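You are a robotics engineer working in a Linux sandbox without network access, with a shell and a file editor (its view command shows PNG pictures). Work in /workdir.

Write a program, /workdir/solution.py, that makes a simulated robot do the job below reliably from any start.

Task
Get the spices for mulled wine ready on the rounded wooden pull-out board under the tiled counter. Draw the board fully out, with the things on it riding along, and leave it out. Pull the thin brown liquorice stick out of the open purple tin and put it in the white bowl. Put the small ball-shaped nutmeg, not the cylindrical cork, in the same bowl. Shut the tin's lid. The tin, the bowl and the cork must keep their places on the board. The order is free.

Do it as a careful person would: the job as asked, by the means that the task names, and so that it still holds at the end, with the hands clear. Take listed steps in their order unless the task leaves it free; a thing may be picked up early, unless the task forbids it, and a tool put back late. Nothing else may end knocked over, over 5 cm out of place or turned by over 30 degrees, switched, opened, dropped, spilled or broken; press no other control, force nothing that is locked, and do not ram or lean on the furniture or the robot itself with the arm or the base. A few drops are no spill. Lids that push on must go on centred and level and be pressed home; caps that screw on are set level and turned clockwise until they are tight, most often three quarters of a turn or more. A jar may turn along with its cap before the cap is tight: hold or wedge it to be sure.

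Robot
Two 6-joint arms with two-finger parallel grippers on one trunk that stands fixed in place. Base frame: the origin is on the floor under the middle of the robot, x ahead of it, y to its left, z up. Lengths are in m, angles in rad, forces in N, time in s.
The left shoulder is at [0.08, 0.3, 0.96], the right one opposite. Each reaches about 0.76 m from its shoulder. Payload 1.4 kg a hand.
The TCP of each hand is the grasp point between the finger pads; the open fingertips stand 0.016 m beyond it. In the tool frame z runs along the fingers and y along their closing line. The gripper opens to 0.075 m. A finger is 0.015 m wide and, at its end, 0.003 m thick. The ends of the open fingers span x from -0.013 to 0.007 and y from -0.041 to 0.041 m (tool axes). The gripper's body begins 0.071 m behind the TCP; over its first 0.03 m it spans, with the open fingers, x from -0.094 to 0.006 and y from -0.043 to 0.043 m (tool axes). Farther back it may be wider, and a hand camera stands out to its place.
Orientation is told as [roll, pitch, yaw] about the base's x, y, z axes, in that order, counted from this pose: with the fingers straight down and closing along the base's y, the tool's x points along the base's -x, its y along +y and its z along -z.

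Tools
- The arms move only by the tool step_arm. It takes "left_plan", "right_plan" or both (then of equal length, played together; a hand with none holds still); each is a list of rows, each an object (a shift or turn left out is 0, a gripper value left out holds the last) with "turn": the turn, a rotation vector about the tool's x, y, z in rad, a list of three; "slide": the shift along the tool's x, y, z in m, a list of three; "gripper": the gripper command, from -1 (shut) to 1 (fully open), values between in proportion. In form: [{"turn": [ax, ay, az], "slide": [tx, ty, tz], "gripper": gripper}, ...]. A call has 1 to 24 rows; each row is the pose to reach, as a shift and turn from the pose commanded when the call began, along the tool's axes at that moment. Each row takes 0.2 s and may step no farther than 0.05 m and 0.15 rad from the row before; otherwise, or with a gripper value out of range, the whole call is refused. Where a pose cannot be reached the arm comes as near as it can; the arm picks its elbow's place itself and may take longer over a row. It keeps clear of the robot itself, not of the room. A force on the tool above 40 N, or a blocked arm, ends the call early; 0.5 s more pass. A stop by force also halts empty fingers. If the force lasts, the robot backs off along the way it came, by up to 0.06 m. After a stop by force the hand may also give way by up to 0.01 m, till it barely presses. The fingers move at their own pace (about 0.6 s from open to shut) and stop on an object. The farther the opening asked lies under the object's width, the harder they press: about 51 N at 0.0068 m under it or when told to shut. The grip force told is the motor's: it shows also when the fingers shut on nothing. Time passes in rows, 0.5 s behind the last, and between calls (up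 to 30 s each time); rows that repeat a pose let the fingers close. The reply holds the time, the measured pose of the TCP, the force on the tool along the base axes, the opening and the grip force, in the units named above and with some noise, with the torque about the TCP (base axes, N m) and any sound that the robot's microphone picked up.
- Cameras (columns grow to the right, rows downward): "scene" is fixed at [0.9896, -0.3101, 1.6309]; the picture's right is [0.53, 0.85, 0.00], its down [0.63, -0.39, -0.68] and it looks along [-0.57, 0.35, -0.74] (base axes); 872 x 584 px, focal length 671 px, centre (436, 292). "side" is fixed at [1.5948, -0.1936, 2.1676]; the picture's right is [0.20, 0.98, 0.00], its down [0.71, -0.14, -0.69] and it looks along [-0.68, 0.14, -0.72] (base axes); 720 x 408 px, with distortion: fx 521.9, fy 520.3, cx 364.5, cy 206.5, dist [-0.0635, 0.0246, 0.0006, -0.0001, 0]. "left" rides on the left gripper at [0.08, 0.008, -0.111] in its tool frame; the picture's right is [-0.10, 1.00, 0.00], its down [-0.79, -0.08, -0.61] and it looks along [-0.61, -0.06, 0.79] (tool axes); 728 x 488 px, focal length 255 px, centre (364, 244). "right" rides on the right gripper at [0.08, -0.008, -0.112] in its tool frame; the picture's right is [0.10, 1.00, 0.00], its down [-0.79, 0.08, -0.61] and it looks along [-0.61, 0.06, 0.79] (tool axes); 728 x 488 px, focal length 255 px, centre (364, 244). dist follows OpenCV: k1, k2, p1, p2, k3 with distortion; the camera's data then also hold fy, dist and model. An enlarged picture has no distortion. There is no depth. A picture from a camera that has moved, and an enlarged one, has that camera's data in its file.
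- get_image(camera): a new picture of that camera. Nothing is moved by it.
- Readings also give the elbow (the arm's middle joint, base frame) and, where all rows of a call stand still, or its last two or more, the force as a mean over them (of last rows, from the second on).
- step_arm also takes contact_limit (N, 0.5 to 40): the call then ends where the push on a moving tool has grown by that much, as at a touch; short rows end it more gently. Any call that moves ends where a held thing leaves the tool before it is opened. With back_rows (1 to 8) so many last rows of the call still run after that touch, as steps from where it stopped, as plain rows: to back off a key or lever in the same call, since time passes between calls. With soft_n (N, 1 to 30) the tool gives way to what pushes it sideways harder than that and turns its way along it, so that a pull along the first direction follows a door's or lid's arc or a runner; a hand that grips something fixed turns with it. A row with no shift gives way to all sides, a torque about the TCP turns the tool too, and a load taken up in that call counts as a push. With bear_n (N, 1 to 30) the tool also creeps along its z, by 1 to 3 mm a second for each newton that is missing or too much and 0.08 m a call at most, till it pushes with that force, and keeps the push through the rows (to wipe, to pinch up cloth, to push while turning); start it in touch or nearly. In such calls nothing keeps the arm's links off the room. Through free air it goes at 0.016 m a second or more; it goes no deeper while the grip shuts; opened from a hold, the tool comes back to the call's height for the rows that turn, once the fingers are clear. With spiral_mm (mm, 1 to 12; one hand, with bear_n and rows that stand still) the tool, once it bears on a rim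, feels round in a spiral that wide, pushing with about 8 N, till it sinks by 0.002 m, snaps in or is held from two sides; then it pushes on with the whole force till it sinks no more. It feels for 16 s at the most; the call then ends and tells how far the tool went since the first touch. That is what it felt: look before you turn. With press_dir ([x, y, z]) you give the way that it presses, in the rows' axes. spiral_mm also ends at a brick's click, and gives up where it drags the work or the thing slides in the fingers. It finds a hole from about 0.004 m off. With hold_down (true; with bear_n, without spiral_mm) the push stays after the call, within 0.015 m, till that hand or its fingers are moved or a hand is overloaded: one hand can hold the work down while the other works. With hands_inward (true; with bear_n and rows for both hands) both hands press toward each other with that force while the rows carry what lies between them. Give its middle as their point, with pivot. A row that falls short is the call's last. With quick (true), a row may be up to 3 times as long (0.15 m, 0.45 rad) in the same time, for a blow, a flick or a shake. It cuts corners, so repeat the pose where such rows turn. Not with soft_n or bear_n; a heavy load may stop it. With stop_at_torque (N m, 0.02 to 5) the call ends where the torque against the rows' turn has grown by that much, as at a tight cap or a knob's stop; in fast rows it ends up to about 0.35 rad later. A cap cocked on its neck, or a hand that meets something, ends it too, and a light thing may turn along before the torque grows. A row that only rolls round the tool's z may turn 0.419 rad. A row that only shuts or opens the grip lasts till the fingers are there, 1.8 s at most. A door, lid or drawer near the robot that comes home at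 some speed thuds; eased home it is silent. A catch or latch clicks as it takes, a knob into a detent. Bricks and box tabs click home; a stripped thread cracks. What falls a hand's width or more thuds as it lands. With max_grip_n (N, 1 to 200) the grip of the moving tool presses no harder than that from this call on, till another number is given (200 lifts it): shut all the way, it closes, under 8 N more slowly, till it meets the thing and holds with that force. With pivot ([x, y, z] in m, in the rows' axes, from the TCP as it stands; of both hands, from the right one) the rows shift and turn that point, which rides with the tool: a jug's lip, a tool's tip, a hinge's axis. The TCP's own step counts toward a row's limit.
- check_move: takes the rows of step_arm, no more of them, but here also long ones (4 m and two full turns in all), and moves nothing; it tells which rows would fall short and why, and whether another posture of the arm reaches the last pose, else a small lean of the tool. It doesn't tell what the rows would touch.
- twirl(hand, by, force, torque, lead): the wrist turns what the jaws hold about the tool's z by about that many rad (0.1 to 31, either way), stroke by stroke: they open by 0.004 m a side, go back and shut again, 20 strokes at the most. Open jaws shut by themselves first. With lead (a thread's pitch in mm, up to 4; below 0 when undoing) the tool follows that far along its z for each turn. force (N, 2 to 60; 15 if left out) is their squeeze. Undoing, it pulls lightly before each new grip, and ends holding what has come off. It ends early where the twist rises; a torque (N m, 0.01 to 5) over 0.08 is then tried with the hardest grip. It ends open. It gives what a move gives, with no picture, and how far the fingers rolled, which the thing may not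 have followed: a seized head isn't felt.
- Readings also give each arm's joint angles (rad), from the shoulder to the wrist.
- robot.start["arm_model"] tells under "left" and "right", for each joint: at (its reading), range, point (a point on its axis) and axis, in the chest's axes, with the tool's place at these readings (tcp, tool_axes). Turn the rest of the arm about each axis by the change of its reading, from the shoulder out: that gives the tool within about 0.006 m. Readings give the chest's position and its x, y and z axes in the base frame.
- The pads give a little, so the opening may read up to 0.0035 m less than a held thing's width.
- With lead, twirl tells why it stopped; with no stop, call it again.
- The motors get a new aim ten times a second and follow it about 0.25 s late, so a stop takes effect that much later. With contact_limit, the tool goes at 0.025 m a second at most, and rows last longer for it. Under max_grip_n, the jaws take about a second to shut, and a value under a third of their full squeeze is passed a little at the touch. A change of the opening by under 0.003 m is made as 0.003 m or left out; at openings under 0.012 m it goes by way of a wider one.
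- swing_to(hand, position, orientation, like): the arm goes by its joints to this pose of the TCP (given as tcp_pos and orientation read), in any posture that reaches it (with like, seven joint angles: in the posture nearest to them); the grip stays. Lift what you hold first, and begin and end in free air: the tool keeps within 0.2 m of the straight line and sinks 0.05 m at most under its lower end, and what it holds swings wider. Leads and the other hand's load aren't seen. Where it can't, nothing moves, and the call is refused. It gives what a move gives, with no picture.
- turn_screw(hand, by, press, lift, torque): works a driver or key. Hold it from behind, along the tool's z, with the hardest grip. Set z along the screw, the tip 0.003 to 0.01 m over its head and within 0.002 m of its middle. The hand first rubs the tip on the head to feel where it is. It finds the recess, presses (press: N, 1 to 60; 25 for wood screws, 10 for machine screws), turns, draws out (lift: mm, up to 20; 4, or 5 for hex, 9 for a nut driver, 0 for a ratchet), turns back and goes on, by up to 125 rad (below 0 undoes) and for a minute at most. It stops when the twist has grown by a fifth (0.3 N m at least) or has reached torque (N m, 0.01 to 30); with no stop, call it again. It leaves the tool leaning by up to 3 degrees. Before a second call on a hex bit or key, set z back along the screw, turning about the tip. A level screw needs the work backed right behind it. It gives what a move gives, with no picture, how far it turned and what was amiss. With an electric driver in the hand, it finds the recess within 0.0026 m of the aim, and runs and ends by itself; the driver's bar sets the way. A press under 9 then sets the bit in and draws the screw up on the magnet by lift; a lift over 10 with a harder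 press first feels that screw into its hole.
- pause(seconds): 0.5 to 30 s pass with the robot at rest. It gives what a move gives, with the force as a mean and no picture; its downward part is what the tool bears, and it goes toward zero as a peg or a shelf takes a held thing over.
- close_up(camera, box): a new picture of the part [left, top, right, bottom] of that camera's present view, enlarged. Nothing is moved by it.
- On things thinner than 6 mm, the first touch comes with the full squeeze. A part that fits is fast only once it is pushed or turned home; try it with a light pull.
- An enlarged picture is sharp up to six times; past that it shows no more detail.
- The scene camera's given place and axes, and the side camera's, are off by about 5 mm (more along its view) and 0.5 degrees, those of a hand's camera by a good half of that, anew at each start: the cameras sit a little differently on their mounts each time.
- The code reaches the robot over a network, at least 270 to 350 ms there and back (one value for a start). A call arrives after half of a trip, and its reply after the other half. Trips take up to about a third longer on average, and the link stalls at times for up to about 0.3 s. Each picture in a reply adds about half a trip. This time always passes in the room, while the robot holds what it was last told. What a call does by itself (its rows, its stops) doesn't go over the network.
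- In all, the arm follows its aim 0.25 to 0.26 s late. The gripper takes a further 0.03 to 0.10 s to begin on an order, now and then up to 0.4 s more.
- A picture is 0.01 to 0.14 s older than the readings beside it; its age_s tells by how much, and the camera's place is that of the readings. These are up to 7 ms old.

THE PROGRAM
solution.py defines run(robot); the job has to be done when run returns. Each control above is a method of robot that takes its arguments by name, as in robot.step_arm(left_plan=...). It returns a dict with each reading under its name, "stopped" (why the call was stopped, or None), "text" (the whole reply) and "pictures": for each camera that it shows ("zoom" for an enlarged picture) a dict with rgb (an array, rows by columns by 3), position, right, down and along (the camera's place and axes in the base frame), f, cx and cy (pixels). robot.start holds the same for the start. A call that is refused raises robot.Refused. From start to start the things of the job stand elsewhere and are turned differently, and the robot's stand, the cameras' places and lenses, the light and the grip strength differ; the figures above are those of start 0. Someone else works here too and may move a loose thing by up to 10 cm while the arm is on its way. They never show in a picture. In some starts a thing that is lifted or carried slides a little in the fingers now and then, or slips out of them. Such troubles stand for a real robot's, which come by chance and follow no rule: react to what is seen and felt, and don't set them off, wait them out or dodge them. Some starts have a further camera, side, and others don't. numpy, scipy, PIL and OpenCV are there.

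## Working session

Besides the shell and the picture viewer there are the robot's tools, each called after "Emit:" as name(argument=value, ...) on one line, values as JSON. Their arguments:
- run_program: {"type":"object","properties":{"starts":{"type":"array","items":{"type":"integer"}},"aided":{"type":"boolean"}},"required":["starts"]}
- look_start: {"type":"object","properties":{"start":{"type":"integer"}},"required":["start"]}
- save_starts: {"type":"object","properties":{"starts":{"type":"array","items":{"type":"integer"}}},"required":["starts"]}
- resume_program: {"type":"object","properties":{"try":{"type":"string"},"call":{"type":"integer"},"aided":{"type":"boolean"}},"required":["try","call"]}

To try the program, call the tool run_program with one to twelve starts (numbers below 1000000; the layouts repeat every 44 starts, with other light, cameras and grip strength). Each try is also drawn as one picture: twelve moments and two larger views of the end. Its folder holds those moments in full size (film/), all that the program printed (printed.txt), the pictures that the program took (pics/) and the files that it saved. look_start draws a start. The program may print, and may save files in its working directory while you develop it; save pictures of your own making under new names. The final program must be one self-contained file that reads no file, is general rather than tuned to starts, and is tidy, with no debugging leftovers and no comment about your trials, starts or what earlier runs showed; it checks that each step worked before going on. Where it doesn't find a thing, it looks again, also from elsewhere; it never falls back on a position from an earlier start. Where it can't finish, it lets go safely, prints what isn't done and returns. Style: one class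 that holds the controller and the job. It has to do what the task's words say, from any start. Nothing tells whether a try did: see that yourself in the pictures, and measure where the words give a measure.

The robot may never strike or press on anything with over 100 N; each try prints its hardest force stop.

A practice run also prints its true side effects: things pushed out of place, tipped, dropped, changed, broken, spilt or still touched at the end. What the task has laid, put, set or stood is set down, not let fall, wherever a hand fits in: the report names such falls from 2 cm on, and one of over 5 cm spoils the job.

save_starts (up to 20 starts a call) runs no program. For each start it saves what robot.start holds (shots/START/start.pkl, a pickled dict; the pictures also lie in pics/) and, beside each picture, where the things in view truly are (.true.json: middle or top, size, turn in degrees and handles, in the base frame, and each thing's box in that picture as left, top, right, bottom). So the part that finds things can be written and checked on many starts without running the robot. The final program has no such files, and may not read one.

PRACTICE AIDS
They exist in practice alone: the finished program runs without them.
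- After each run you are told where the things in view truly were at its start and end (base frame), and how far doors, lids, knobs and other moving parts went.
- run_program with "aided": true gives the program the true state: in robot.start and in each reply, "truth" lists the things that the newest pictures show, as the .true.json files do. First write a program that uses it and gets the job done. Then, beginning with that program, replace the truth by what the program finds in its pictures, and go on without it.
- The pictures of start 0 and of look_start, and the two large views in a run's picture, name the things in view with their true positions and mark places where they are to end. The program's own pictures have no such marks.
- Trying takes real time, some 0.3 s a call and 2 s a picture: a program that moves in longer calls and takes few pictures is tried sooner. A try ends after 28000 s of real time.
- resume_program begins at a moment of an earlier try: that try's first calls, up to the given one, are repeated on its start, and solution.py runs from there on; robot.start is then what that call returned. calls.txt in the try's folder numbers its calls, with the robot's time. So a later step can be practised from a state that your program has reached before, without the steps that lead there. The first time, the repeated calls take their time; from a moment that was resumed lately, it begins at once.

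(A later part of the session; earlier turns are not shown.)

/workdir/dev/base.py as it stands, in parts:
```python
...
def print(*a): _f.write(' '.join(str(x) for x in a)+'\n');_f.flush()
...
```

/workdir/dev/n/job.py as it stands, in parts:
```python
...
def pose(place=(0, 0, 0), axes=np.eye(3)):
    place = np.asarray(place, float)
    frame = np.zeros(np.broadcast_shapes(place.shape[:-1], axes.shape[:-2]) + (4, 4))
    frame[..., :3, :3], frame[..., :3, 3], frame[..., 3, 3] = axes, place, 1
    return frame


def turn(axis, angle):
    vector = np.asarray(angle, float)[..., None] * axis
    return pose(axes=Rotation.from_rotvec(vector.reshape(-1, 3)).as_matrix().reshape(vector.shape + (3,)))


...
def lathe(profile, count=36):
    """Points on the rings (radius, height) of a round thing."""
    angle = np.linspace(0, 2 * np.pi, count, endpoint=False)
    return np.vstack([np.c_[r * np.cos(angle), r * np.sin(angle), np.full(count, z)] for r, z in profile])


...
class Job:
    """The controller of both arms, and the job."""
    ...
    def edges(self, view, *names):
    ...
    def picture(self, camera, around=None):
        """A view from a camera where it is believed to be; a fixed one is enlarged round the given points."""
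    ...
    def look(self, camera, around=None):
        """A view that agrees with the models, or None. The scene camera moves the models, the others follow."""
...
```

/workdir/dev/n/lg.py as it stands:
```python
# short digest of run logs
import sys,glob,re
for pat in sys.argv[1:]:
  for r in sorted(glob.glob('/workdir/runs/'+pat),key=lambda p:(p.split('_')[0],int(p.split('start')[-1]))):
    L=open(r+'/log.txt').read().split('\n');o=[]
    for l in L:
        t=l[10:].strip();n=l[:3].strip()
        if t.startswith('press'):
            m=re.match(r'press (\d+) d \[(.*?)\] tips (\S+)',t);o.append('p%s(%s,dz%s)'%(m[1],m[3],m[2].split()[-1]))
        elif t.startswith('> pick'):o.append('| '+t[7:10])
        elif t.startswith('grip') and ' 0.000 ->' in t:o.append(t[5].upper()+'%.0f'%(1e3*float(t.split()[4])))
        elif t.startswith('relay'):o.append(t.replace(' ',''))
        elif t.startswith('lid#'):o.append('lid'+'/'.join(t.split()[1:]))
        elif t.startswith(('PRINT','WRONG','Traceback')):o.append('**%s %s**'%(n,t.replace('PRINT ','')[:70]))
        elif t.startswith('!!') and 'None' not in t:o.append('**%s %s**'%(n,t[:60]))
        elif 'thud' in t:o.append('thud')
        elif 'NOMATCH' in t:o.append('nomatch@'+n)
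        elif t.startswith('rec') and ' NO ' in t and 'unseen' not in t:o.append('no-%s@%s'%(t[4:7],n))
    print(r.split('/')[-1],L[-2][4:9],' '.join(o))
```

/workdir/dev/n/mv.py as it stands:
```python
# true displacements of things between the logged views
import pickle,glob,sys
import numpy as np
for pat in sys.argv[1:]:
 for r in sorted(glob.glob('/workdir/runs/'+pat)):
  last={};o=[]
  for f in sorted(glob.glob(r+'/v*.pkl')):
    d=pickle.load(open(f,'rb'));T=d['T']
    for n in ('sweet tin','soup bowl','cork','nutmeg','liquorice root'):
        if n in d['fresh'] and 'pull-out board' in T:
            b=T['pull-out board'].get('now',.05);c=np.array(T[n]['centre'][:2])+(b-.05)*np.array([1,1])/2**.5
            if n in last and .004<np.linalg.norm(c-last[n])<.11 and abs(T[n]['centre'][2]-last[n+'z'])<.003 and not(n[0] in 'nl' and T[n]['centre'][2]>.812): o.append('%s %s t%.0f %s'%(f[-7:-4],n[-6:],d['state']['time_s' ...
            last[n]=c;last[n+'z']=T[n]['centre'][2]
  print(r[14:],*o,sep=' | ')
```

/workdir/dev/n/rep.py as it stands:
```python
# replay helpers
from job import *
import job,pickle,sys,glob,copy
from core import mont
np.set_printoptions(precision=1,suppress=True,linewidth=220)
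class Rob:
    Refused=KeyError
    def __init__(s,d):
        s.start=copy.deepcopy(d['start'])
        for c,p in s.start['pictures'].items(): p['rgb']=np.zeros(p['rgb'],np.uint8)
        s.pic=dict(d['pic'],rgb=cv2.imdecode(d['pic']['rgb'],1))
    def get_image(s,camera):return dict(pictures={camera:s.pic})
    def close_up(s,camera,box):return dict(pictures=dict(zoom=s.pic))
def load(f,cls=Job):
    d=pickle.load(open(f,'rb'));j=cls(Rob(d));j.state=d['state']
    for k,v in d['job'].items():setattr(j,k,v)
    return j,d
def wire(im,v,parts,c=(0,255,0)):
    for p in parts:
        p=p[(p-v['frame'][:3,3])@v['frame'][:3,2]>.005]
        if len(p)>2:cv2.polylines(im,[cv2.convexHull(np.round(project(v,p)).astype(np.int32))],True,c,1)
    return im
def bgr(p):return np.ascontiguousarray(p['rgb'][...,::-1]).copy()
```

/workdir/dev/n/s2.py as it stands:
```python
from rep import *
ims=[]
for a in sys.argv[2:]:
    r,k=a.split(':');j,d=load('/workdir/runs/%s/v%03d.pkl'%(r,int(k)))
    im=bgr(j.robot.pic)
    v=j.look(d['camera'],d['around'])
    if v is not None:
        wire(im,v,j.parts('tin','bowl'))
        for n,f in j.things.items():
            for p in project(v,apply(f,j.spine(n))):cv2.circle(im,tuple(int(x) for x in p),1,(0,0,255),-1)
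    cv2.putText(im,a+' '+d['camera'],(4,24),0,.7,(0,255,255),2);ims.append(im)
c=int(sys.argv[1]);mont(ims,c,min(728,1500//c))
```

Emit:
run_program(starts=[43,131,175,203,200,76,77,79,81,83,85,86], aided=true)

```text
start 43: the program ran to its end; ended at 301 s after 148 calls; force stops 0; side effects: none; picture: runs/058_start43/film.png
truly, at the start (base frame, m): pull-out board middle [0.799, 0.144, 0.786], slid to 0.05 (shut 0.0, open 0.2); liquorice root middle [0.528, 0.13, 0.809], turned -45.0 degrees; soup bowl middle [0.611, -0.075, 0.83], turned -44.0 degrees; nutmeg middle [0.479, 0.064, 0.809], turned -141.0 degrees; sweet tin lid middle [0.476, 0.079, 0.918], turned to 110.0 degrees (shut 0.0, open 110.0); sweet tin middle [0.531, 0.134, 0.832], turned 135.0 degrees; cork middle [0.722, -0.029, 0.821], turned -45.0 degrees
truly, at the end (base frame, m): pull-out board middle [0.693, 0.038, 0.786], slid to 0.1999 (shut 0.0, open 0.2); liquorice root middle [0.505, -0.18, 0.817], turned -9.0 degrees; soup bowl middle [0.504, -0.18, 0.83], turned -44.0 degrees; nutmeg middle [0.502, -0.201, 0.813], turned -142.0 degrees; sweet tin lid middle [0.427, 0.03, 0.868], turned to -0.0 degrees (shut 0.0, open 110.0); spark button middle [0.191, 0.806, 0.916], slid to -0.0 (shut 0.0, open 0.004); small burner knob middle [0.259, 0.874, 0.917], turned to 0.0 degrees (shut 0.0, open 160.0)
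truly, parts that move: pull-out board slides from 0 (shut) to 200 (open) mm: 50 at the start, 50 to 200 on the way, 199.9 at the end; sweet tin lid turns from 0 (shut) to 110 (open) degrees: 110 at the start, -0 to 110 on the way, -0 at the end; spark button slides from 0 (shut) to 4 (open) mm: -0 at the start, -0 to -0 on the way, -0 at the end; small burner knob turns from 0 (shut) to 160 (open) degrees: 0 at the start, 0 to 0 on the way, 0 at the end
cameras scene
Done.

start 131: the program ran to its end; ended at 267 s after 144 calls; force stops 0; side effects: none; picture: runs/058_start131/film.png
truly, at the start (base frame, m): pull-out board middle [0.799, 0.144, 0.786], slid to 0.05 (shut 0.0, open 0.2); liquorice root middle [0.528, 0.13, 0.809], turned -45.0 degrees; soup bowl middle [0.611, -0.075, 0.83], turned -44.0 degrees; nutmeg middle [0.479, 0.064, 0.809], turned -141.0 degrees; sweet tin lid middle [0.476, 0.079, 0.918], turned to 110.0 degrees (shut 0.0, open 110.0); sweet tin middle [0.531, 0.134, 0.832], turned 135.0 degrees; cork middle [0.722, -0.029, 0.821], turned -45.0 degrees
truly, at the end (base frame, m): pull-out board middle [0.693, 0.038, 0.786], slid to 0.1999 (shut 0.0, open 0.2); liquorice root middle [0.507, -0.185, 0.816], turned -75.0 degrees; soup bowl middle [0.505, -0.181, 0.83], turned -44.0 degrees; nutmeg middle [0.483, -0.182, 0.813], turned 176.0 degrees; sweet tin lid middle [0.427, 0.031, 0.868], turned to -0.0 degrees (shut 0.0, open 110.0); spark button middle [0.191, 0.806, 0.916], slid to -0.0 (shut 0.0, open 0.004); small burner knob middle [0.259, 0.874, 0.917], turned to 0.0 degrees (shut 0.0, open 160.0)
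truly, parts that move: pull-out board slides from 0 (shut) to 200 (open) mm: 50 at the start, 50 to 200 on the way, 199.9 at the end; sweet tin lid turns from 0 (shut) to 110 (open) degrees: 110 at the start, -0 to 110 on the way, -0 at the end; spark button slides from 0 (shut) to 4 (open) mm: -0 at the start, -0 to -0 on the way, -0 at the end; small burner knob turns from 0 (shut) to 160 (open) degrees: 0 at the start, 0 to 0 on the way, 0 at the end
cameras scene side
Done.

start 175: the program ran to its end; ended at 288 s after 153 calls; force stops 0; side effects: none; picture: runs/058_start175/film.png
truly, at the start (base frame, m): pull-out board middle [0.799, 0.144, 0.786], slid to 0.05 (shut 0.0, open 0.2); liquorice root middle [0.528, 0.13, 0.809], turned -45.0 degrees; soup bowl middle [0.611, -0.075, 0.83], turned -44.0 degrees; nutmeg middle [0.479, 0.064, 0.809], turned -141.0 degrees; sweet tin lid middle [0.476, 0.079, 0.918], turned to 110.0 degrees (shut 0.0, open 110.0); sweet tin middle [0.531, 0.134, 0.832], turned 135.0 degrees; cork middle [0.722, -0.029, 0.821], turned -45.0 degrees
truly, at the end (base frame, m): pull-out board middle [0.693, 0.038, 0.786], slid to 0.1999 (shut 0.0, open 0.2); liquorice root middle [0.508, -0.186, 0.816], turned -75.0 degrees; soup bowl middle [0.506, -0.182, 0.83], turned -43.0 degrees; nutmeg middle [0.488, -0.183, 0.813], turned -141.0 degrees; sweet tin lid middle [0.426, 0.029, 0.868], turned to -0.0 degrees (shut 0.0, open 110.0); spark button middle [0.191, 0.806, 0.916], slid to -0.0 (shut 0.0, open 0.004); small burner knob middle [0.259, 0.874, 0.917], turned to 0.0 degrees (shut 0.0, open 160.0)
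truly, parts that move: pull-out board slides from 0 (shut) to 200 (open) mm: 50 at the start, 50 to 200 on the way, 199.9 at the end; sweet tin lid turns from 0 (shut) to 110 (open) degrees: 110 at the start, -0 to 110 on the way, -0 at the end; spark button slides from 0 (shut) to 4 (open) mm: -0 at the start, -0 to -0 on the way, -0 at the end; small burner knob turns from 0 (shut) to 160 (open) degrees: 0 at the start, 0 to 0 on the way, 0 at the end
cameras scene
Done.

start 203: the program ran to its end; ended at 325 s after 182 calls; force stops 0; side effects: none; picture: runs/058_start203/film.png
truly, at the start (base frame, m): pull-out board middle [0.869, 0.144, 0.786], slid to 0.05 (shut 0.0, open 0.2); liquorice root middle [0.712, 0.016, 0.809], turned -45.0 degrees; soup bowl middle [0.751, -0.143, 0.83], turned -45.0 degrees; nutmeg middle [0.583, 0.019, 0.809], turned 109.0 degrees; sweet tin lid middle [0.661, -0.035, 0.918], turned to 110.0 degrees (shut 0.0, open 110.0); sweet tin middle [0.716, 0.02, 0.832], turned 135.0 degrees
truly, at the end (base frame, m): pull-out board middle [0.763, 0.038, 0.786], slid to 0.2 (shut 0.0, open 0.2); liquorice root middle [0.638, -0.252, 0.817], turned -16.0 degrees; soup bowl middle [0.645, -0.249, 0.83], turned -45.0 degrees; nutmeg middle [0.662, -0.236, 0.813], turned 109.0 degrees; sweet tin lid middle [0.61, -0.086, 0.868], turned to -0.0 degrees (shut 0.0, open 110.0)
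truly, parts that move: pull-out board slides from 0 (shut) to 200 (open) mm: 50 at the start, 50 to 200 on the way, 200 at the end; sweet tin lid turns from 0 (shut) to 110 (open) degrees: 110 at the start, -0 to 110 on the way, -0 at the end; spark button slides from 0 (shut) to 4 (open) mm: -0 at the start, -0 to -0 on the way, -0 at the end
cameras scene
Done.

start 200: the program ran to its end; ended at 398 s after 210 calls; force stops 0; side effects: none; picture: runs/058_start200/film.png
truly, at the start (base frame, m): pull-out board middle [0.834, 0.179, 0.786], slid to 0.05 (shut 0.0, open 0.2); liquorice root middle [0.59, 0.139, 0.809], turned -45.0 degrees; soup bowl middle [0.658, -0.054, 0.83], turned 37.0 degrees; nutmeg middle [0.534, 0.082, 0.809], turned -97.0 degrees; sweet tin lid middle [0.538, 0.087, 0.918], turned to 110.0 degrees (shut 0.0, open 110.0); sweet tin middle [0.593, 0.142, 0.832], turned 135.0 degrees
truly, at the end (base frame, m): pull-out board middle [0.728, 0.073, 0.786], slid to 0.1999 (shut 0.0, open 0.2); liquorice root middle [0.544, -0.152, 0.819], turned -157.0 degrees; soup bowl middle [0.552, -0.16, 0.83], turned 37.0 degrees; nutmeg middle [0.552, -0.168, 0.813], turned -106.0 degrees; sweet tin lid middle [0.49, 0.038, 0.868], turned to -0.0 degrees (shut 0.0, open 110.0); spark button middle [0.226, 0.841, 0.916], slid to -0.0 (shut 0.0, open 0.004)
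truly, parts that move: pull-out board slides from 0 (shut) to 200 (open) mm: 50 at the start, 50 to 200 on the way, 199.9 at the end; sweet tin lid turns from 0 (shut) to 110 (open) degrees: 110 at the start, -0 to 110 on the way, -0 at the end; spark button slides from 0 (shut) to 4 (open) mm: -0 at the start, -0 to -0 on the way, -0 at the end
cameras scene
Done.

start 76: the program ran to its end; ended at 323 s after 182 calls; force stops 0; side effects: none; picture: runs/058_start76/film.png
truly, at the start (base frame, m): pull-out board middle [0.869, 0.144, 0.786], slid to 0.05 (shut 0.0, open 0.2); liquorice root middle [0.696, 0.033, 0.809], turned -45.0 degrees; soup bowl middle [0.735, -0.127, 0.83], turned -45.0 degrees; nutmeg middle [0.591, -0.002, 0.809], turned 174.0 degrees; sweet tin lid middle [0.644, -0.019, 0.918], turned to 110.0 degrees (shut 0.0, open 110.0); sweet tin middle [0.699, 0.036, 0.832], turned 135.0 degrees
truly, at the end (base frame, m): pull-out board middle [0.763, 0.038, 0.786], slid to 0.1999 (shut 0.0, open 0.2); liquorice root middle [0.624, -0.231, 0.816], turned -39.0 degrees; soup bowl middle [0.629, -0.233, 0.83], turned -45.0 degrees; nutmeg middle [0.637, -0.221, 0.813], turned -174.0 degrees; sweet tin lid middle [0.594, -0.07, 0.868], turned to -0.0 degrees (shut 0.0, open 110.0)
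truly, parts that move: pull-out board slides from 0 (shut) to 200 (open) mm: 50 at the start, 50 to 200 on the way, 199.9 at the end; sweet tin lid turns from 0 (shut) to 110 (open) degrees: 110 at the start, -0 to 110 on the way, -0 at the end; spark button slides from 0 (shut) to 4 (open) mm: -0 at the start, -0 to -0 on the way, -0 at the end
cameras scene
Done.

start 77: the program ran to its end; ended at 316 s after 184 calls; force stops 0; side effects: none; picture: runs/058_start77/film.png
truly, at the start (base frame, m): pull-out board middle [0.869, 0.215, 0.786], slid to 0.05 (shut 0.0, open 0.2); liquorice root middle [0.69, 0.109, 0.809], turned -45.0 degrees; soup bowl middle [0.729, -0.05, 0.83], turned -45.0 degrees; nutmeg middle [0.588, 0.174, 0.809], turned -61.0 degrees; sweet tin lid middle [0.639, 0.058, 0.918], turned to 110.0 degrees (shut 0.0, open 110.0); sweet tin middle [0.694, 0.112, 0.832], turned 135.0 degrees
truly, at the end (base frame, m): pull-out board middle [0.763, 0.109, 0.786], slid to 0.1999 (shut 0.0, open 0.2); liquorice root middle [0.626, -0.173, 0.819], turned -133.0 degrees; soup bowl middle [0.623, -0.158, 0.83], turned -47.0 degrees; nutmeg middle [0.617, -0.157, 0.813], turned -49.0 degrees; sweet tin lid middle [0.591, 0.006, 0.868], turned to -0.0 degrees (shut 0.0, open 110.0); spark button middle [0.262, 0.877, 0.916], slid to -0.0 (shut 0.0, open 0.004)
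truly, parts that move: pull-out board slides from 0 (shut) to 200 (open) mm: 50 at the start, 50 to 200 on the way, 199.9 at the end; sweet tin lid turns from 0 (shut) to 110 (open) degrees: 110 at the start, -0 to 110 on the way, -0 at the end; spark button slides from 0 (shut) to 4 (open) mm: -0 at the start, -0 to -0 on the way, -0 at the end
cameras scene side
Done.

start 79: the program ran to its end; ended at 482 s after 257 calls; force stops 0; side effects: none; picture: runs/058_start79/film.png
truly, at the start (base frame, m): pull-out board middle [0.834, 0.179, 0.786], slid to 0.05 (shut 0.0, open 0.2); liquorice root middle [0.552, 0.176, 0.809], turned -45.0 degrees; soup bowl middle [0.593, -0.019, 0.83], turned 39.0 degrees; nutmeg middle [0.51, 0.073, 0.809], turned -135.0 degrees; sweet tin lid middle [0.501, 0.125, 0.918], turned to 110.0 degrees (shut 0.0, open 110.0); sweet tin middle [0.556, 0.18, 0.832], turned 135.0 degrees
truly, at the end (base frame, m): pull-out board middle [0.728, 0.073, 0.786], slid to 0.2 (shut 0.0, open 0.2); liquorice root middle [0.487, -0.113, 0.818], turned -141.0 degrees; soup bowl middle [0.487, -0.125, 0.83], turned 39.0 degrees; nutmeg middle [0.507, -0.127, 0.813], turned -47.0 degrees; sweet tin lid middle [0.452, 0.076, 0.868], turned to -0.0 degrees (shut 0.0, open 110.0); spark button middle [0.226, 0.841, 0.916], slid to -0.0 (shut 0.0, open 0.004); sweet tin middle [0.452, 0.076, 0.832], turned 136.0 degrees
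truly, parts that move: pull-out board slides from 0 (shut) to 200 (open) mm: 50 at the start, 50 to 200 on the way, 200 at the end; sweet tin lid turns from 0 (shut) to 110 (open) degrees: 110 at the start, -0 to 110 on the way, -0 at the end; spark button slides from 0 (shut) to 4 (open) mm: -0 at the start, -0 to -0 on the way, -0 at the end
cameras scene
Done.

start 81: the program ran to its end; ended at 346 s after 186 calls; force stops 0; side effects: none; picture: runs/058_start81/film.png
truly, at the start (base frame, m): pull-out board middle [0.799, 0.144, 0.786], slid to 0.05 (shut 0.0, open 0.2); liquorice root middle [0.526, 0.132, 0.809], turned -45.0 degrees; soup bowl middle [0.623, -0.104, 0.83], turned -45.0 degrees; nutmeg middle [0.479, 0.038, 0.809], turned 23.0 degrees; sweet tin lid middle [0.475, 0.08, 0.918], turned to 110.0 degrees (shut 0.0, open 110.0); sweet tin middle [0.53, 0.135, 0.832], turned 135.0 degrees; cork middle [0.721, -0.028, 0.821], turned -45.0 degrees
truly, at the end (base frame, m): pull-out board middle [0.693, 0.038, 0.786], slid to 0.1999 (shut 0.0, open 0.2); liquorice root middle [0.515, -0.197, 0.817], turned -27.0 degrees; soup bowl middle [0.517, -0.21, 0.83], turned -45.0 degrees; nutmeg middle [0.513, -0.214, 0.813], turned 24.0 degrees; sweet tin lid middle [0.423, 0.028, 0.868], turned to -0.0 degrees (shut 0.0, open 110.0); spark button middle [0.191, 0.806, 0.916], slid to -0.0 (shut 0.0, open 0.004)
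truly, parts that move: pull-out board slides from 0 (shut) to 200 (open) mm: 50 at the start, 50 to 200 on the way, 199.9 at the end; sweet tin lid turns from 0 (shut) to 110 (open) degrees: 110 at the start, -0 to 110 on the way, -0 at the end; spark button slides from 0 (shut) to 4 (open) mm: -0 at the start, -0 to -0 on the way, -0 at the end
cameras scene
the right hand doesn't hold the stick
Done.

start 83: the program ran to its end; ended at 320 s after 176 calls; force stops 0; side effects: none; picture: runs/058_start83/film.png
truly, at the start (base frame, m): pull-out board middle [0.834, 0.179, 0.786], slid to 0.05 (shut 0.0, open 0.2); liquorice root middle [0.644, 0.149, 0.809], turned -45.0 degrees; soup bowl middle [0.62, -0.047, 0.83], turned -63.0 degrees; nutmeg middle [0.504, 0.117, 0.809], turned 120.0 degrees; sweet tin lid middle [0.593, 0.098, 0.918], turned to 110.0 degrees (shut 0.0, open 110.0); sweet tin middle [0.648, 0.153, 0.832], turned 135.0 degrees
truly, at the end (base frame, m): pull-out board middle [0.728, 0.073, 0.786], slid to 0.1999 (shut 0.0, open 0.2); liquorice root middle [0.521, -0.155, 0.818], turned 45.0 degrees; soup bowl middle [0.514, -0.153, 0.83], turned -63.0 degrees; nutmeg middle [0.504, -0.146, 0.813], turned 116.0 degrees; sweet tin lid middle [0.544, 0.048, 0.868], turned to -0.0 degrees (shut 0.0, open 110.0); spark button middle [0.226, 0.841, 0.916], slid to -0.0 (shut 0.0, open 0.004)
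truly, parts that move: pull-out board slides from 0 (shut) to 200 (open) mm: 50 at the start, 50 to 200 on the way, 199.9 at the end; sweet tin lid turns from 0 (shut) to 110 (open) degrees: 110 at the start, -0 to 110 on the way, -0 at the end; spark button slides from 0 (shut) to 4 (open) mm: -0 at the start, -0 to -0 on the way, -0 at the end
cameras scene side
Done.

start 85: the program ran to its end; ended at 366 s after 197 calls; force stops 0; side effects: none; picture: runs/058_start85/film.png
truly, at the start (base frame, m): pull-out board middle [0.869, 0.215, 0.786], slid to 0.05 (shut 0.0, open 0.2); liquorice root middle [0.585, 0.214, 0.809], turned -45.0 degrees; soup bowl middle [0.692, -0.001, 0.83], turned 140.0 degrees; nutmeg middle [0.525, 0.134, 0.809], turned -62.0 degrees; sweet tin lid middle [0.533, 0.163, 0.918], turned to 110.0 degrees (shut 0.0, open 110.0); sweet tin middle [0.588, 0.218, 0.832], turned 135.0 degrees
truly, at the end (base frame, m): pull-out board middle [0.763, 0.109, 0.786], slid to 0.2 (shut 0.0, open 0.2); liquorice root middle [0.586, -0.095, 0.818], turned -28.0 degrees; soup bowl middle [0.585, -0.108, 0.83], turned 139.0 degrees; nutmeg middle [0.582, -0.115, 0.813], turned -99.0 degrees; sweet tin lid middle [0.483, 0.112, 0.868], turned to -0.0 degrees (shut 0.0, open 110.0); sweet tin middle [0.482, 0.112, 0.832], turned 135.0 degrees
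truly, parts that move: pull-out board slides from 0 (shut) to 200 (open) mm: 50 at the start, 50 to 200 on the way, 200 at the end; sweet tin lid turns from 0 (shut) to 110 (open) degrees: 110 at the start, -0 to 110 on the way, -0 at the end; spark button slides from 0 (shut) to 4 (open) mm: -0 at the start, -0 to -0 on the way, -0 at the end
cameras scene
Done.

start 86: the program ran to its end; ended at 255 s after 145 calls; force stops 0; side effects: none; picture: runs/058_start86/film.png
truly, at the start (base frame, m): pull-out board middle [0.693, 0.179, 0.786], slid to 0.05 (shut 0.0, open 0.2); liquorice root middle [0.512, 0.158, 0.809], turned -45.0 degrees; soup bowl middle [0.564, -0.057, 0.83], turned -135.0 degrees; nutmeg middle [0.436, 0.06, 0.809], turned 31.0 degrees; sweet tin lid middle [0.461, 0.107, 0.918], turned to 110.0 degrees (shut 0.0, open 110.0); sweet tin middle [0.515, 0.162, 0.832], turned 135.0 degrees; cork middle [0.706, -0.001, 0.821], turned -45.0 degrees
truly, at the end (base frame, m): pull-out board middle [0.587, 0.073, 0.786], slid to 0.2 (shut 0.0, open 0.2); liquorice root middle [0.454, -0.16, 0.817], turned -24.0 degrees; soup bowl middle [0.458, -0.163, 0.83], turned -135.0 degrees; nutmeg middle [0.435, -0.175, 0.813], turned 49.0 degrees; sweet tin lid middle [0.411, 0.057, 0.868], turned to -0.0 degrees (shut 0.0, open 110.0); sweet tin middle [0.411, 0.057, 0.832], turned 135.0 degrees
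truly, parts that move: pull-out board slides from 0 (shut) to 200 (open) mm: 50 at the start, 50 to 200 on the way, 200 at the end; sweet tin lid turns from 0 (shut) to 110 (open) degrees: 110 at the start, -0 to 110 on the way, -0 at the end
cameras scene side
Done.
```

```bash
cd /workdir/dev/n; python3 lg.py '058_*'; python3 mv.py '058_*'; grep -h "rec nutmeg" /workdir/runs/058_start79/log.txt | cut -c1-120 | head -24;  n=$(grep -n "PRINT the right" /workdir/runs/058_start81/log.txt | head -1 | cut -d: -f1); sed -n "$((n-8)),$((n+8))p" /workdir/runs/058_start81/log.txt | cut -c1-150
```

```text
058_start43 274.7 R30 | sti p2(802.3,dz-14.) R9 lid110/110.0 R0 thud p3(872.1,dz-3.9) lid0/-0.0 | nut p2(799.8,dz-5.4) R18 lid0/-0.0 **148 Done.**
058_start76 317.4 R30 | sti p2(805.5,dz-14.6) L9 relay19 lid110/110.0 R0 thud p3(868.3,dz-4.6) lid0/-0.0 | nut p2(796.6,dz-8.1) R18 no-sti@138 | sti nomatch@150 p2(799.6,dz-10.1) R9 lid0/-0.0 **182 Done.**
058_start77 310.4 no-nut@8 no-nut@9 R30 | sti p2(800.8,dz-7.6) L9 relay18 lid110/110.0 R0 thud p3(872.9,dz-1.5) lid0/-0.0 | nut p2(800.5,dz-8.9) R22 no-sti@140 | sti p2(800.2,dz-6.2) R9 lid0/-0.0 **184 Done.**
058_start79 475.6 no-nut@15 no-nut@20 R30 | sti p2(802.5,dz-10.1) L9 relay-1 lid110/110.0 R0 thud p3(869.7,dz-6.) lid0/-0.0 | nut p2(800.0,dz-6.3) L18 no-sti@143 | sti p2(797.5,dz-10.6) L9 relay-22 | sti p2(797.0,dz-10.4) L9 relay-43 | sti p2(796.2,dz-11.) L9 relay-17 | sti p2(795.5,dz-11.1) R9 lid0/-0.0 **257 Done.**
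058_start81 338.9 R28 | sti p2(802.1,dz-7.) L9 relay13 lid110/110.0 R0 thud p3(876.6,dz-1.2) lid0/-0.0 | nut p2(802.5,dz-2.5) R18 | sti p2(799.3,dz-5.9) R0 **144 the right hand doesn't hold the stick** | sti p2(799.7,dz-0.7) R9 lid0/-0.0 **186 Done.**
058_start83 313.4 R30 | sti p2(801.4,dz-11.6) L9 relay13 lid110/110.0 R0 thud p3(872.2,dz-1.5) lid0/-0.0 | nut p2(799.3,dz-3.4) R24 no-sti@135 | sti p2(801.0,dz-0.7) R9 lid0/-0.0 **176 Done.**
058_start85 343.4 no-nut@8 R30 | sti p2(803.9,dz-5.5) L9 relay-2 lid110/110.0 R0 thud p3(870.3,dz-1.1) lid0/-0.0 | nut p2(796.0,dz-8.1) R22 no-sti@130 | sti p2(799.1,dz-6.3) L9 R8 lid0/-0.0 **197 Done.**
058_start86 248.4 R31 | sti p2(803.2,dz-6.8) L9 lid110/109.9 R0 thud p3(872.0,dz-3.4) lid0/-0.0 | nut p2(798.0,dz-5.6) R18 lid0/-0.0 **145 Done.**
058_start131 259.3 R30 | sti p2(804.7,dz-2.9) R9 lid110/110.0 R0 p3(871.8,dz-4.4) lid0/-0.0 | nut p2(800.8,dz-5.2) R18 lid0/-0.0 **144 Done.**
058_start175 277.9 R30 | sti p2(803.5,dz-6.3) R9 lid110/110.0 R0 thud p3(873.2,dz-1.9) lid0/-0.0 | nut p2(801.4,dz-3.4) R18 lid0/-0.0 **153 Done.**
058_start200 391.7 no-nut@15 R28 | sti p2(801.3,dz-9.7) L9 relay-0 lid110/110.0 R0 thud p3(869.7,dz-4.6) lid0/-0.0 | nut p2(796.8,dz-7.6) R20 no-sti@136 | sti p2(797.0,dz-9.2) L9 relay15 | sti p2(797.0,dz-12.1) R9 lid0/-0.0 **210 Done.**
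058_start203 317.6 R31 | sti p2(804.6,dz-15.7) L9 relay20 lid110/110.0 R0 thud p3(868.9,dz-4.4) lid0/-0.0 | nut p2(797.1,dz-8.7) R24 no-sti@140 | sti nomatch@152 p2(798.2,dz-9.7) R9 lid0/-0.0 **182 Done.**
058_start131
058_start175
058_start200
058_start203
058_start43
058_start76
058_start77
058_start79
058_start81 | 029 e root t280 [100.  11.]
058_start83
058_start85 | 010 p bowl t68 [-34.  40.] | 040 p bowl t343 [ 33. -41.]
058_start86
 15  24.8     rec nutmeg NO tin:0.26 boa:0.42  
 20  33.5     rec nutmeg NO tin:0.00 boa:0.15  
 66 101.0     rec nutmeg board tin:0.19 boa:0.57 nearc:0.24 err [-1.  4.  1.] 
111 199.8     rec nutmeg board nearn:0.36 nearc:0.00 tin:0.11 boa:0.35 err [5. 1. 1.] 
120 218.9     rec nutmeg board nearn:0.55 nearc:0.01 tin:-0.01 boa:0.55 nearc:0.01 err [ 3. -2.  1.] 
142 255.8     rec nutmeg bowl nearn:0.60 tin:0.00 bow:0.60 boa:0.10 err [-3.  8.  6.] 
255 475.6     rec nutmeg bowl nearn:0.52 tin:0.00 bow:0.52 boa:0.15 err [12.  1. 10.] 
134 246.7   bowlplan left -inf
135 250.8   grip right 0.026 -> 0.0261 F [ 1.2  0.  -1.7]
135 250.8   plan right stick board 11 tilt 16
139 258.1   look#28 right 433/496 OK d [-3.1  3.8 -2.3] [-0.1  0.2 -0.9] err [ 1.6  1.  -0.1 -1.6  3.2  0.2] [-12.5   8.3   8. ]
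139 258.1     rec stick board nears:0.49 tin:0.00 bow:0.00 boa:0.49 err [-2. -0.  0.] dyaw 1 
143 266.4   press 2 d [ 1.3  0.7 -5.9] tips 799.3 F [3.  2.2 6. ]
144 268.4   grip right 0.000 -> 0.0000 F [-3.8 -0.7  2.7]
144 268.4   grasp miss [0.6 0.9 3.4] [-0.2 -0.2  0. ]
144 268.4  PRINT the right hand doesn't hold the stick
144 268.4  > back_off
145 269.7   grip right 0.020 -> 0.0198 F [-3.5 -1.2  2.1]
146 271.6  > locate stick
150 280.0   look#29 scene 71/88 True dtin [-0.  0.] off [-6.8 13.6]
150 280.0     rec stick board tin:0.00 bow:-0.06 boa:0.60 err [ 1. -3.  0.] dyaw 0 
150 280.0  > pick stick
150 280.0   plan right stick board -5 tilt 36
150 280.0   bowlplan right 13
```

```bash
cd /workdir/runs; sed -n '/ride#/,/> pick/p' 058_start85/log.txt | cut -c1-130 | head -14; grep -n "keep_bowl\|look#.*scene" 058_start85/log.txt | cut -c1-110 | head -30; echo; grep "plan \|bowlplan\|relay\|> pick\|> put" 058_start79/log.txt | cut -c1-70 | awk '{ $1="";$2=""; printf "%s;", $0 } /relay/{print ""}' | cut -c1-600; cd ../dev/n; python3 - <<'E'
import pickle,glob,numpy as np
for f in sorted(glob.glob('/workdir/runs/058_start79/v*.pkl')):
    d=pickle.load(open(f,'rb'))
    if 'locate' in d['caller'] and 'liquorice root' in d['fresh']:
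        t=d['T']['liquorice root'];print(f[-7:-4],d['camera'],t['centre'],t['yaw'])
E
```

```text
 49  68.5   ride#10 [-100.5 -106.9    0. ] [-106.8 -113.5    0. ] 0.2
 49  68.5  > keep_bowl
 54  78.0   look#11 scene 19/97 True dtin [ 0.1 -0. ] off [ 3.  -0.9]
 54  78.0  > locate stick
 55  78.0   look#12 scene 82/116 True dtin [-5.7  1.7] off [-2.7  0.8]
 55  78.0     rec stick tin tin:0.36 boa:0.19 err [-1.  4.  0.] dyaw 1 
 55  78.0  > pick stick
1:  5   5.0  look#3 scene 103/113 True dtin [-0.1  0.1] off [-2.1  0.2]
2:  6   5.0  look#4 scene 93/102 True dtin [-0.5  0.2] off [-2.6  0.4]
3:  7   5.0  look#5 scene 84/84 True dtin [ 0.9 -0.6] off [-1.7 -0.2]
5:  8   5.0   look#6 scene 84/99 True dtin [-0.9  0.2] off [-2.6  0. ]
17: 49  68.5  > keep_bowl
18: 54  78.0   look#11 scene 19/97 True dtin [ 0.1 -0. ] off [ 3.  -0.9]
20: 55  78.0   look#12 scene 82/116 True dtin [-5.7  1.7] off [-2.7  0.8]
40: 75 124.2   look#16 scene 54/122 True dtin [ 0.8 -0.4] off [-1.9  0.3]
55:103 181.0   look#22 scene 83/118 True dtin [-0.3 -0.2] off [-0.  -1.4]
73:123 220.7   look#25 scene 42/60 True dtin [0.8 0.6] off [ 0.8 -0.8]
82:134 238.3   look#29 scene 83/119 True dtin [-0.8 -0.7] off [-0.  -1.4]
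99:155 278.9   look#32 scene 46/78 True dtin [1.  1.5] off [1. 0.]
106:165 296.6   look#35 scene 17/106 True dtin [-0.2 -0.8] off [ 0.8 -0.8]
107:165 296.6  > keep_bowl
108:166 296.6   look#36 scene 10/93 True dtin [-0. -0.] off [ 0.7 -0.8]
112:173 312.6   look#38 scene 7/90 True dtin [1.  0.9] off [1.7 0.1]
116:188 335.3  > keep_bowl
118:192 343.4   look#40 scene 10/84 True dtin [0. 0.] off [1.7 0.1]
120:193 343.4   look#41 scene 17/84 True dtin [0. 0.] off [1.7 0.1]
125:195 343.4   look#43 scene 7/84 True dtin [0. 0.] off [-1.3  1.1]
128:196 343.4   look#44 scene 7/84 True dtin [0. 0.] off [-1.3  1.1]
130:197 343.4  look#45 scene 7/84 True dtin [0. 0.] off [-1.3  1.1]

  > pick stick;  plan right stick tin -14 tilt 11;  bowlplan right 15;  plan left stick tin 10 tilt 21;  bowlplan left -2;  plan left stick tin 10 tilt 21;  > put_down left;  bowlplan left -4;  relay -1;
  > pick nutmeg;  plan right nutmeg board 12 tilt 29;  bowlplan right 14;  plan left nutmeg board 12 tilt 16;  bowlplan left 9;  plan left nutmeg board 12 tilt 16;  > put_down left;  bowlplan left 9;  > pick stick;  plan right stick board -inf;  plan left stick board 14 tilt 14;  bowlplan left -inf;  plan left stick board 14 tilt 14;  > put_down left;  bowlplan left -inf;  relay -22;
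  > pick stick;  plan right stick board -inf;  plan left stick board 14 tilt 14;  bowlplan left -inf;  plan left stick board 14 tilt 14;  > put_down left;  bowlplan left -inf;  relay -43;
  > pick stick;  plan right stick board -inf;  plan left stick board 14 tilt 14;  bowlplan left -inf;  plan left stick board 14 tilt 14;  > put_down left;  bowlplan left -inf;  bowlplan right 8;  bowlplan right 13;  relay -17;
  > pick stick;  plan right stick board 14 tilt 14;  bowlplan right 13;  plan left stick board 14 tilt 14;  bowlplan left -inf;  plan right stick board 14 tilt 14;  > put_down right;  bowlplan right 13;
012 scene [0.446, 0.07, 0.809] -45.0
019 left [0.52, 0.184, 0.805] -47.0
023 scene [0.52, 0.184, 0.805] -47.0
028 left [0.52, 0.184, 0.805] -47.0
029 left [0.52, 0.184, 0.805] -47.0
030 scene [0.52, 0.184, 0.805] -47.0
035 left [0.524, 0.175, 0.805] -45.0
039 left [0.524, 0.176, 0.805] -42.0
043 left [0.411, -0.022, 0.805] -134.0
048 right [0.487, -0.113, 0.818] -141.0
051 scene [0.487, -0.113, 0.818] -141.0
053 scene [0.487, -0.113, 0.818] -141.0
054 scene [0.487, -0.113, 0.818] -141.0
```

View /workdir/runs/058_start79/film.png

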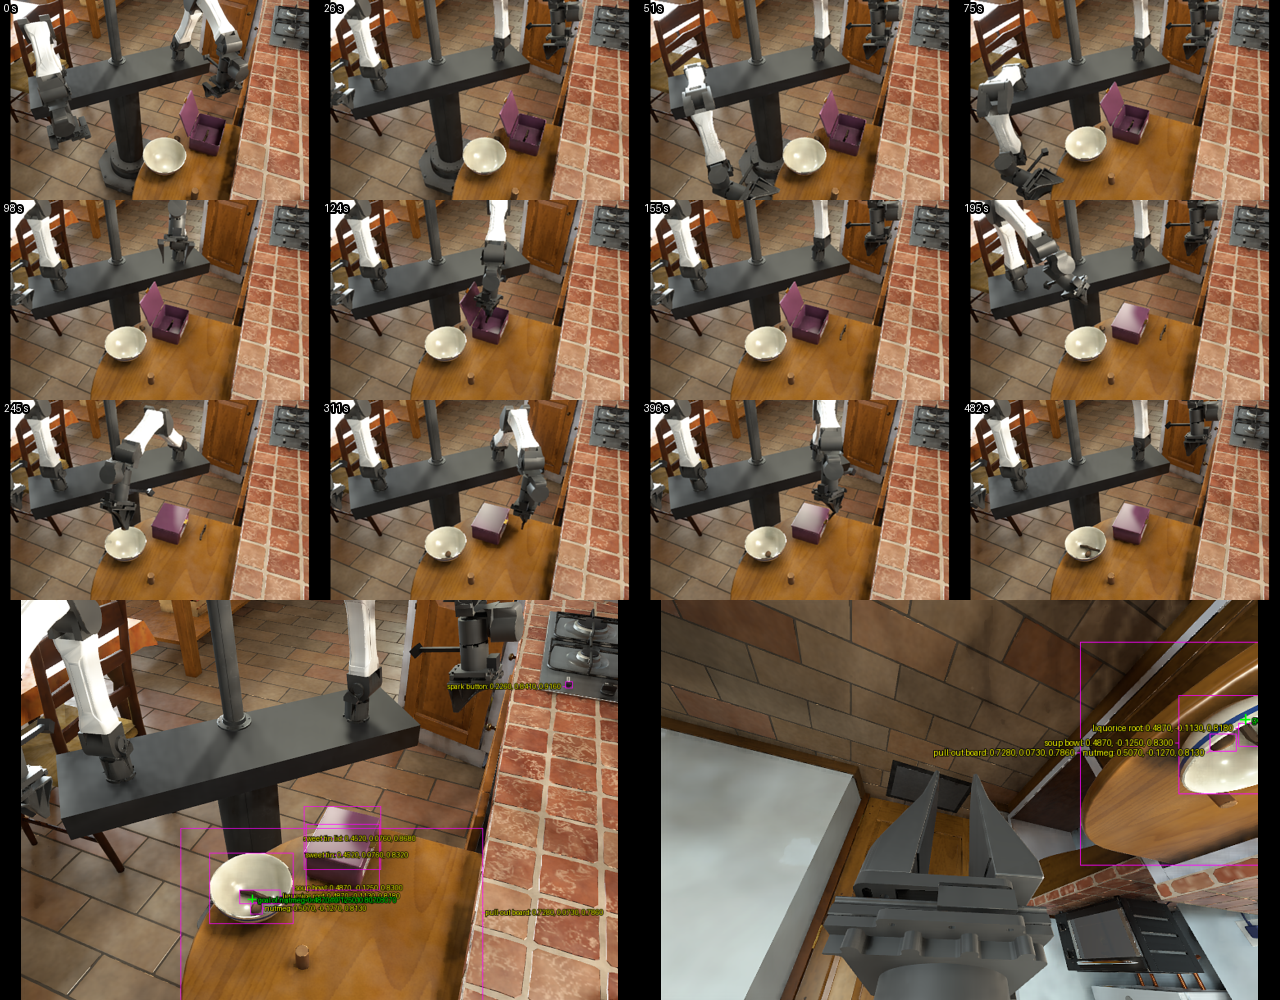

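```bash
cd /workdir/dev/n; export OMP_NUM_THREADS=1 OPENBLAS_NUM_THREADS=1; python3 s2.py 3 058_start85:6 058_start85:11 058_start85:12 058_start85:35 058_start85:40 058_start85:45
cat > ev11.py <<'E'
from rep import *
class J(Job):
    def align(s,*a):
        r=Job.align(s,*a);s.all.append(r[2:]);return r
    def fit(s,v,n,*a):
        s.all=[];r=Job.fit(s,v,n,*a);s.o.append('%s %s %d/%d'%(n,r,*max(s.all)));return r
for k in sys.argv[2:]:
    j,d=load('/workdir/runs/%s/v%03d.pkl'%(sys.argv[1],int(k)),J);j.o=[]
    b=np.array(d['T']['soup bowl']['centre'][:2]);e0=j.frames['bowl'][:2,3]-b
    j.look('scene',d['around']);print(k,d['caller'][-3:-2],*j.o,'bowl error before',e0*1e3,'after',(j.frames['bowl'][:2,3]-b)*1e3)
E
python3 ev11.py 058_start85 6 11 12 16 22 32 35 36 40 45
```

```text
6 ['draw_board'] tin True 132/160 bowl True 84/99 bowl error before [0.2 1. ] after [-0.   1.1]
11 ['persist'] tin True 120/194 bowl False 15/95 bowl False 95/137 bowl error before [ 39.4 -39.8] after [ 39.4 -39.8]
12 ['locate'] tin True 99/154 bowl False 15/116 bowl False 82/116 bowl error before [ 39.4 -39.8] after [ 39.4 -39.8]
16 ['put_down'] tin True 138/208 bowl False 56/109 bowl False 99/148 bowl error before [0.6 1.4] after [0.6 1.4]
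22 ['locate'] tin True 81/118 bowl True 83/118 bowl error before [0.6 1.4] after [-0.   1.9]
32 ['put_down'] tin True 111/187 bowl True 46/78 bowl error before [0.1 1.8] after [1.9 0.5]
35 ['persist'] tin True 107/188 bowl False 45/90 bowl False 75/146 bowl error before [1.9 0.5] after [1.9 0.5]
36 ['persist'] tin True 105/187 bowl False 45/90 bowl False 75/146 bowl error before [1.9 0.5] after [1.9 0.5]
40 ['persist'] tin False 91/174 tin False 128/185 bowl False 13/81 bowl False 50/78 bowl error before [6.7 1.1] after [6.7 1.1]
45 ['persist'] tin False 92/172 tin False 129/183 bowl False 20/82 bowl False 49/115 bowl error before [6.7 1.1] after [6.7 1.1]
```

View /workdir/dev/a.png

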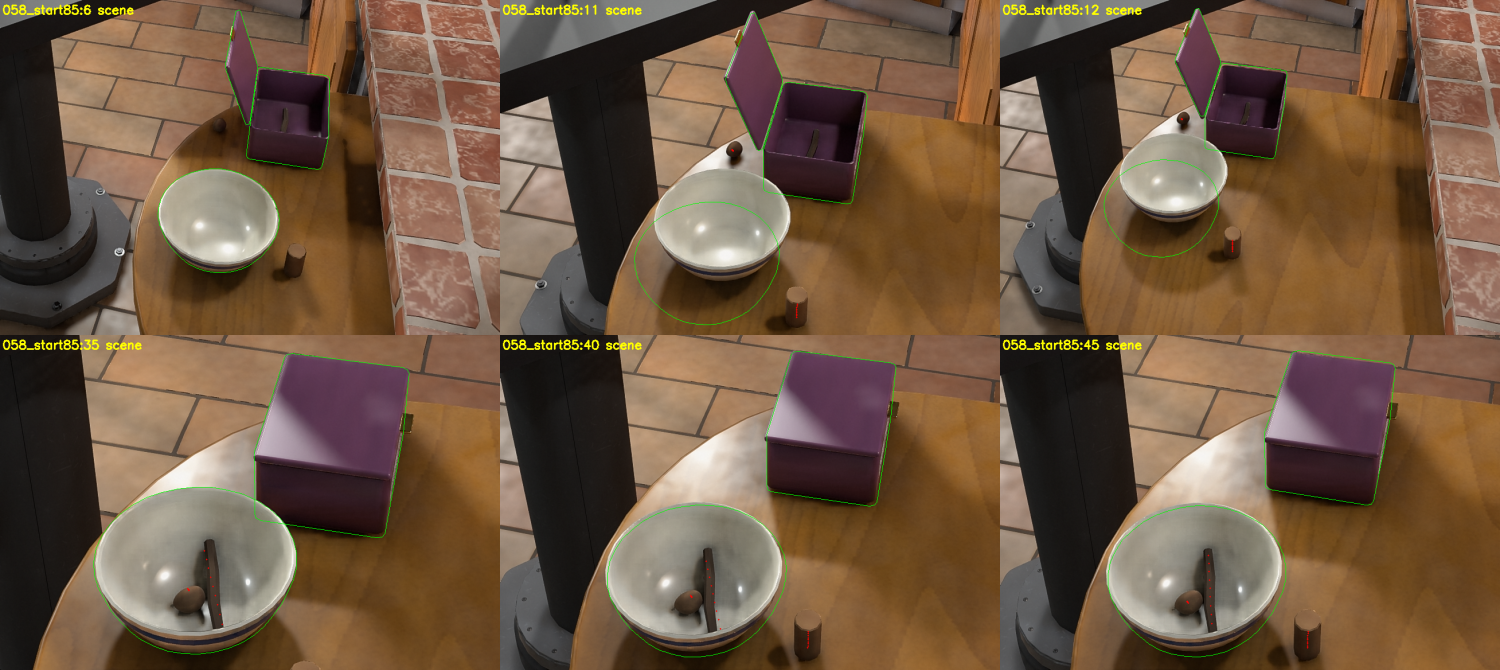

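```bash
cd /workdir/dev/n; export OMP_NUM_THREADS=1 OPENBLAS_NUM_THREADS=1
cat > ev12.py <<'E'
# the vessels' fits in logged scene views: at the true place, and the best one elsewhere where the first is weak
from rep import *
TN={'tin':'sweet tin','bowl':'soup bowl'}
def one(j,v,name,g,sp):
    keep=j.frames[name];j.frames[name]=g
    tw=np.array([[*g[:3,0],0,0,0],[*g[:3,1],0,0,0],[*np.cross(g[:3,3],Z),*Z]])
    (x,y,a),_,h,s=j.align(v,j.edges(v,name),tw,np.diag(sp)**2);j.frames[name]=keep
    return h,s,g@pose([x,y,0])@turn(Z,a)
out=[]
runs=sorted(sum((glob.glob('/workdir/runs/'+p) for p in ('044_*','045_*','052_*','058_*')),[]))[int(sys.argv[1])::2]
for r in runs:
    for f in sorted(glob.glob(r+'/v*.pkl')):
        d=pickle.load(open(f,'rb'))
        if d['camera']!='scene' or d['caller'][-1]!='look':continue
        j,d=load(f);v=j.picture('scene',d['around'])
        for name,yaw in(('tin',.05),('bowl',.001)):
            f0=j.frames[name];h,s,g=one(j,v,name,f0,(.012,.012,yaw));alts=[]
            t=d['T'].get(TN[name]);stale=norm(f0[:2,3]-t['centre'][:2])>.035 if TN[name] in d['fresh'] else None
            if h<=.55*s:
                G=f0@pose(np.vstack([0*X,lathe([(.04,0),(.08,0)],8)]))
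                if name=='tin':G=(G[:,None]@turn(Z,[0,-.45,.45])).reshape(-1,4,4)
                for q in G:
                    a,b,c=one(j,v,name,q,(.02,.02,.15 if name=='tin' else .001));m=inv(f0)@c
                    alts.append((a,b,norm(m[:2,3]),abs(m[1,0]),norm(c[:2,3]-t['centre'][:2])))
            out.append((r[14:],f[-7:-4],d['caller'][-2],name,h,s,stale,alts))
pickle.dump(out,open('ev12_%s.pkl'%sys.argv[1],'wb'))
E
(python3 ev12.py 0 & python3 ev12.py 1; wait); python3 - <<'E'
import pickle,numpy as np
o=pickle.load(open('ev12_0.pkl','rb'))+pickle.load(open('ev12_1.pkl','rb'))
for name in('tin','bowl'):
    x=[a for a in o if a[3]==name]
    for lab,sel in(('parked',lambda c:c!='arrive'),('arm over',lambda c:c=='arrive')):
        r=np.array([a[4]/a[5] for a in x if a[6] is False and sel(a[2])]);print(name,lab,len(r),'below .8/.7/.6/.55:',[(r<t).mean().round(3) for t in(.8,.7,.6,.55)])
    fl=[]
    for a in x:
        if a[7] and not a[6]:
            bad=[q for q in a[7] if q[2]>.015 or q[3]>.1]
            b=max(bad,key=lambda q:q[0]/q[1]);fl.append((round(b[0]/b[1],2),a[0],a[1],a[2],'old %d/%d'%a[4:6],'false %d/%d at %.0f mm'%(b[0],b[1],b[2]*1e3)))
    print(len(fl),'weak views');[print('  ',q) for q in sorted(fl,reverse=True)[:7]]
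    for a in x:
        if a[6]:
            b=max(a[7],key=lambda q:q[0]) if a[7] else None;print('  moved',a[:3],'old %d/%d'%a[4:6],b and 'new %d/%d err %.0f'%(b[0],b[1],b[4]*1e3))
E
```

```text
tin parked 0 below .8/.7/.6/.55: [np.float64(nan), np.float64(nan), np.float64(nan), np.float64(nan)]
tin arm over 0 below .8/.7/.6/.55: [np.float64(nan), np.float64(nan), np.float64(nan), np.float64(nan)]
28 weak views
   (np.float64(0.68), '058_start43', '024', 'arrive', 'old 74/168', 'false 82/120 at 15 mm')
   (np.float64(0.68), '052_start118', '023', 'arrive', 'old 89/177', 'false 86/127 at 16 mm')
   (np.float64(0.65), '058_start83', '003', 'find_counter', 'old 67/128', 'false 79/122 at 20 mm')
   (np.float64(0.65), '044_start93', '030', 'draw_board', 'old 96/202', 'false 49/75 at 108 mm')
   (np.float64(0.64), '044_start93', '026', 'arrive', 'old 100/202', 'false 47/74 at 108 mm')
   (np.float64(0.63), '044_start93', '031', 'keep_bowl', 'old 104/203', 'false 48/76 at 108 mm')
   (np.float64(0.62), '058_start43', '032', 'spot', 'old 90/190', 'false 82/132 at 15 mm')
bowl parked 0 below .8/.7/.6/.55: [np.float64(nan), np.float64(nan), np.float64(nan), np.float64(nan)]
bowl arm over 0 below .8/.7/.6/.55: [np.float64(nan), np.float64(nan), np.float64(nan), np.float64(nan)]
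102 weak views
   (np.float64(0.45), '044_start98', '023', 'arrive', 'old 22/60', 'false 27/60 at 103 mm')
   (np.float64(0.4), '058_start43', '024', 'arrive', 'old 4/60', 'false 24/60 at 55 mm')
   (np.float64(0.4), '058_start131', '004', 'find_board', 'old 53/97', 'false 27/68 at 21 mm')
   (np.float64(0.38), '058_start175', '011', 'spot', 'old 41/95', 'false 37/98 at 25 mm')
   (np.float64(0.38), '052_start68', '023', 'arrive', 'old 12/60', 'false 23/60 at 92 mm')
   (np.float64(0.38), '045_start99', '028', 'arrive', 'old 16/60', 'false 23/60 at 84 mm')
   (np.float64(0.35), '058_start175', '020', 'spot', 'old 31/112', 'false 40/115 at 28 mm')
  moved ('052_start114', '007', 'keep_bowl') old 80/97 None
  moved ('052_start117', '007', 'keep_bowl') old 17/103 new 124/149 err 11
  moved ('058_start85', '011', 'keep_bowl') old 15/95 new 95/137 err 1
  moved ('058_start85', '012', 'spot') old 15/116 new 82/116 err 2<stdin>:6: RuntimeWarning: Mean of empty slice.
numpy/_core/_methods.py:144: RuntimeWarning: invalid value encountered in scalar divide
  ret = ret.dtype.type(ret / rcount)
```

```bash
cd /workdir/dev/n; python3 - <<'E'
import pickle,numpy as np
o=pickle.load(open('ev12_0.pkl','rb'))+pickle.load(open('ev12_1.pkl','rb'))
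for name in('tin','bowl'):
    x=[a for a in o if a[3]==name]
    for lab,sel in(('parked',lambda c:c!='arrive'),('arm over',lambda c:c=='arrive')):
        r=np.array([a[4]/a[5] for a in x if not a[6] and sel(a[2])]);print(name,lab,len(r),'below .8/.7/.6/.55:',*['%.2f'%(r<t).mean() for t in(.8,.7,.6,.55)])
    fl=[]
    for a in x:
        if a[7] and not a[6]:
            b=max(a[7],key=lambda q:q[0])
            if b[2]>.008 or b[3]>.06:fl.append('%.2f %s %s %s old %d/%d winner %d/%d at %.0f mm %.0f deg'%(b[0]/b[1],*a[:3],*a[4:6],b[0],b[1],b[2]*1e3,np.degrees(b[3])))
    print(*sorted(fl,reverse=True)[:6],sep='\n')
E
```

```text
tin parked 606 below .8/.7/.6/.55: 0.48 0.18 0.05 0.03
tin arm over 148 below .8/.7/.6/.55: 0.49 0.20 0.09 0.05
0.03 044_start97 022 arrive old 0/60 winner 2/60 at 96 mm 22 deg
bowl parked 602 below .8/.7/.6/.55: 0.22 0.14 0.10 0.08
bowl arm over 148 below .8/.7/.6/.55: 0.53 0.42 0.36 0.32
```

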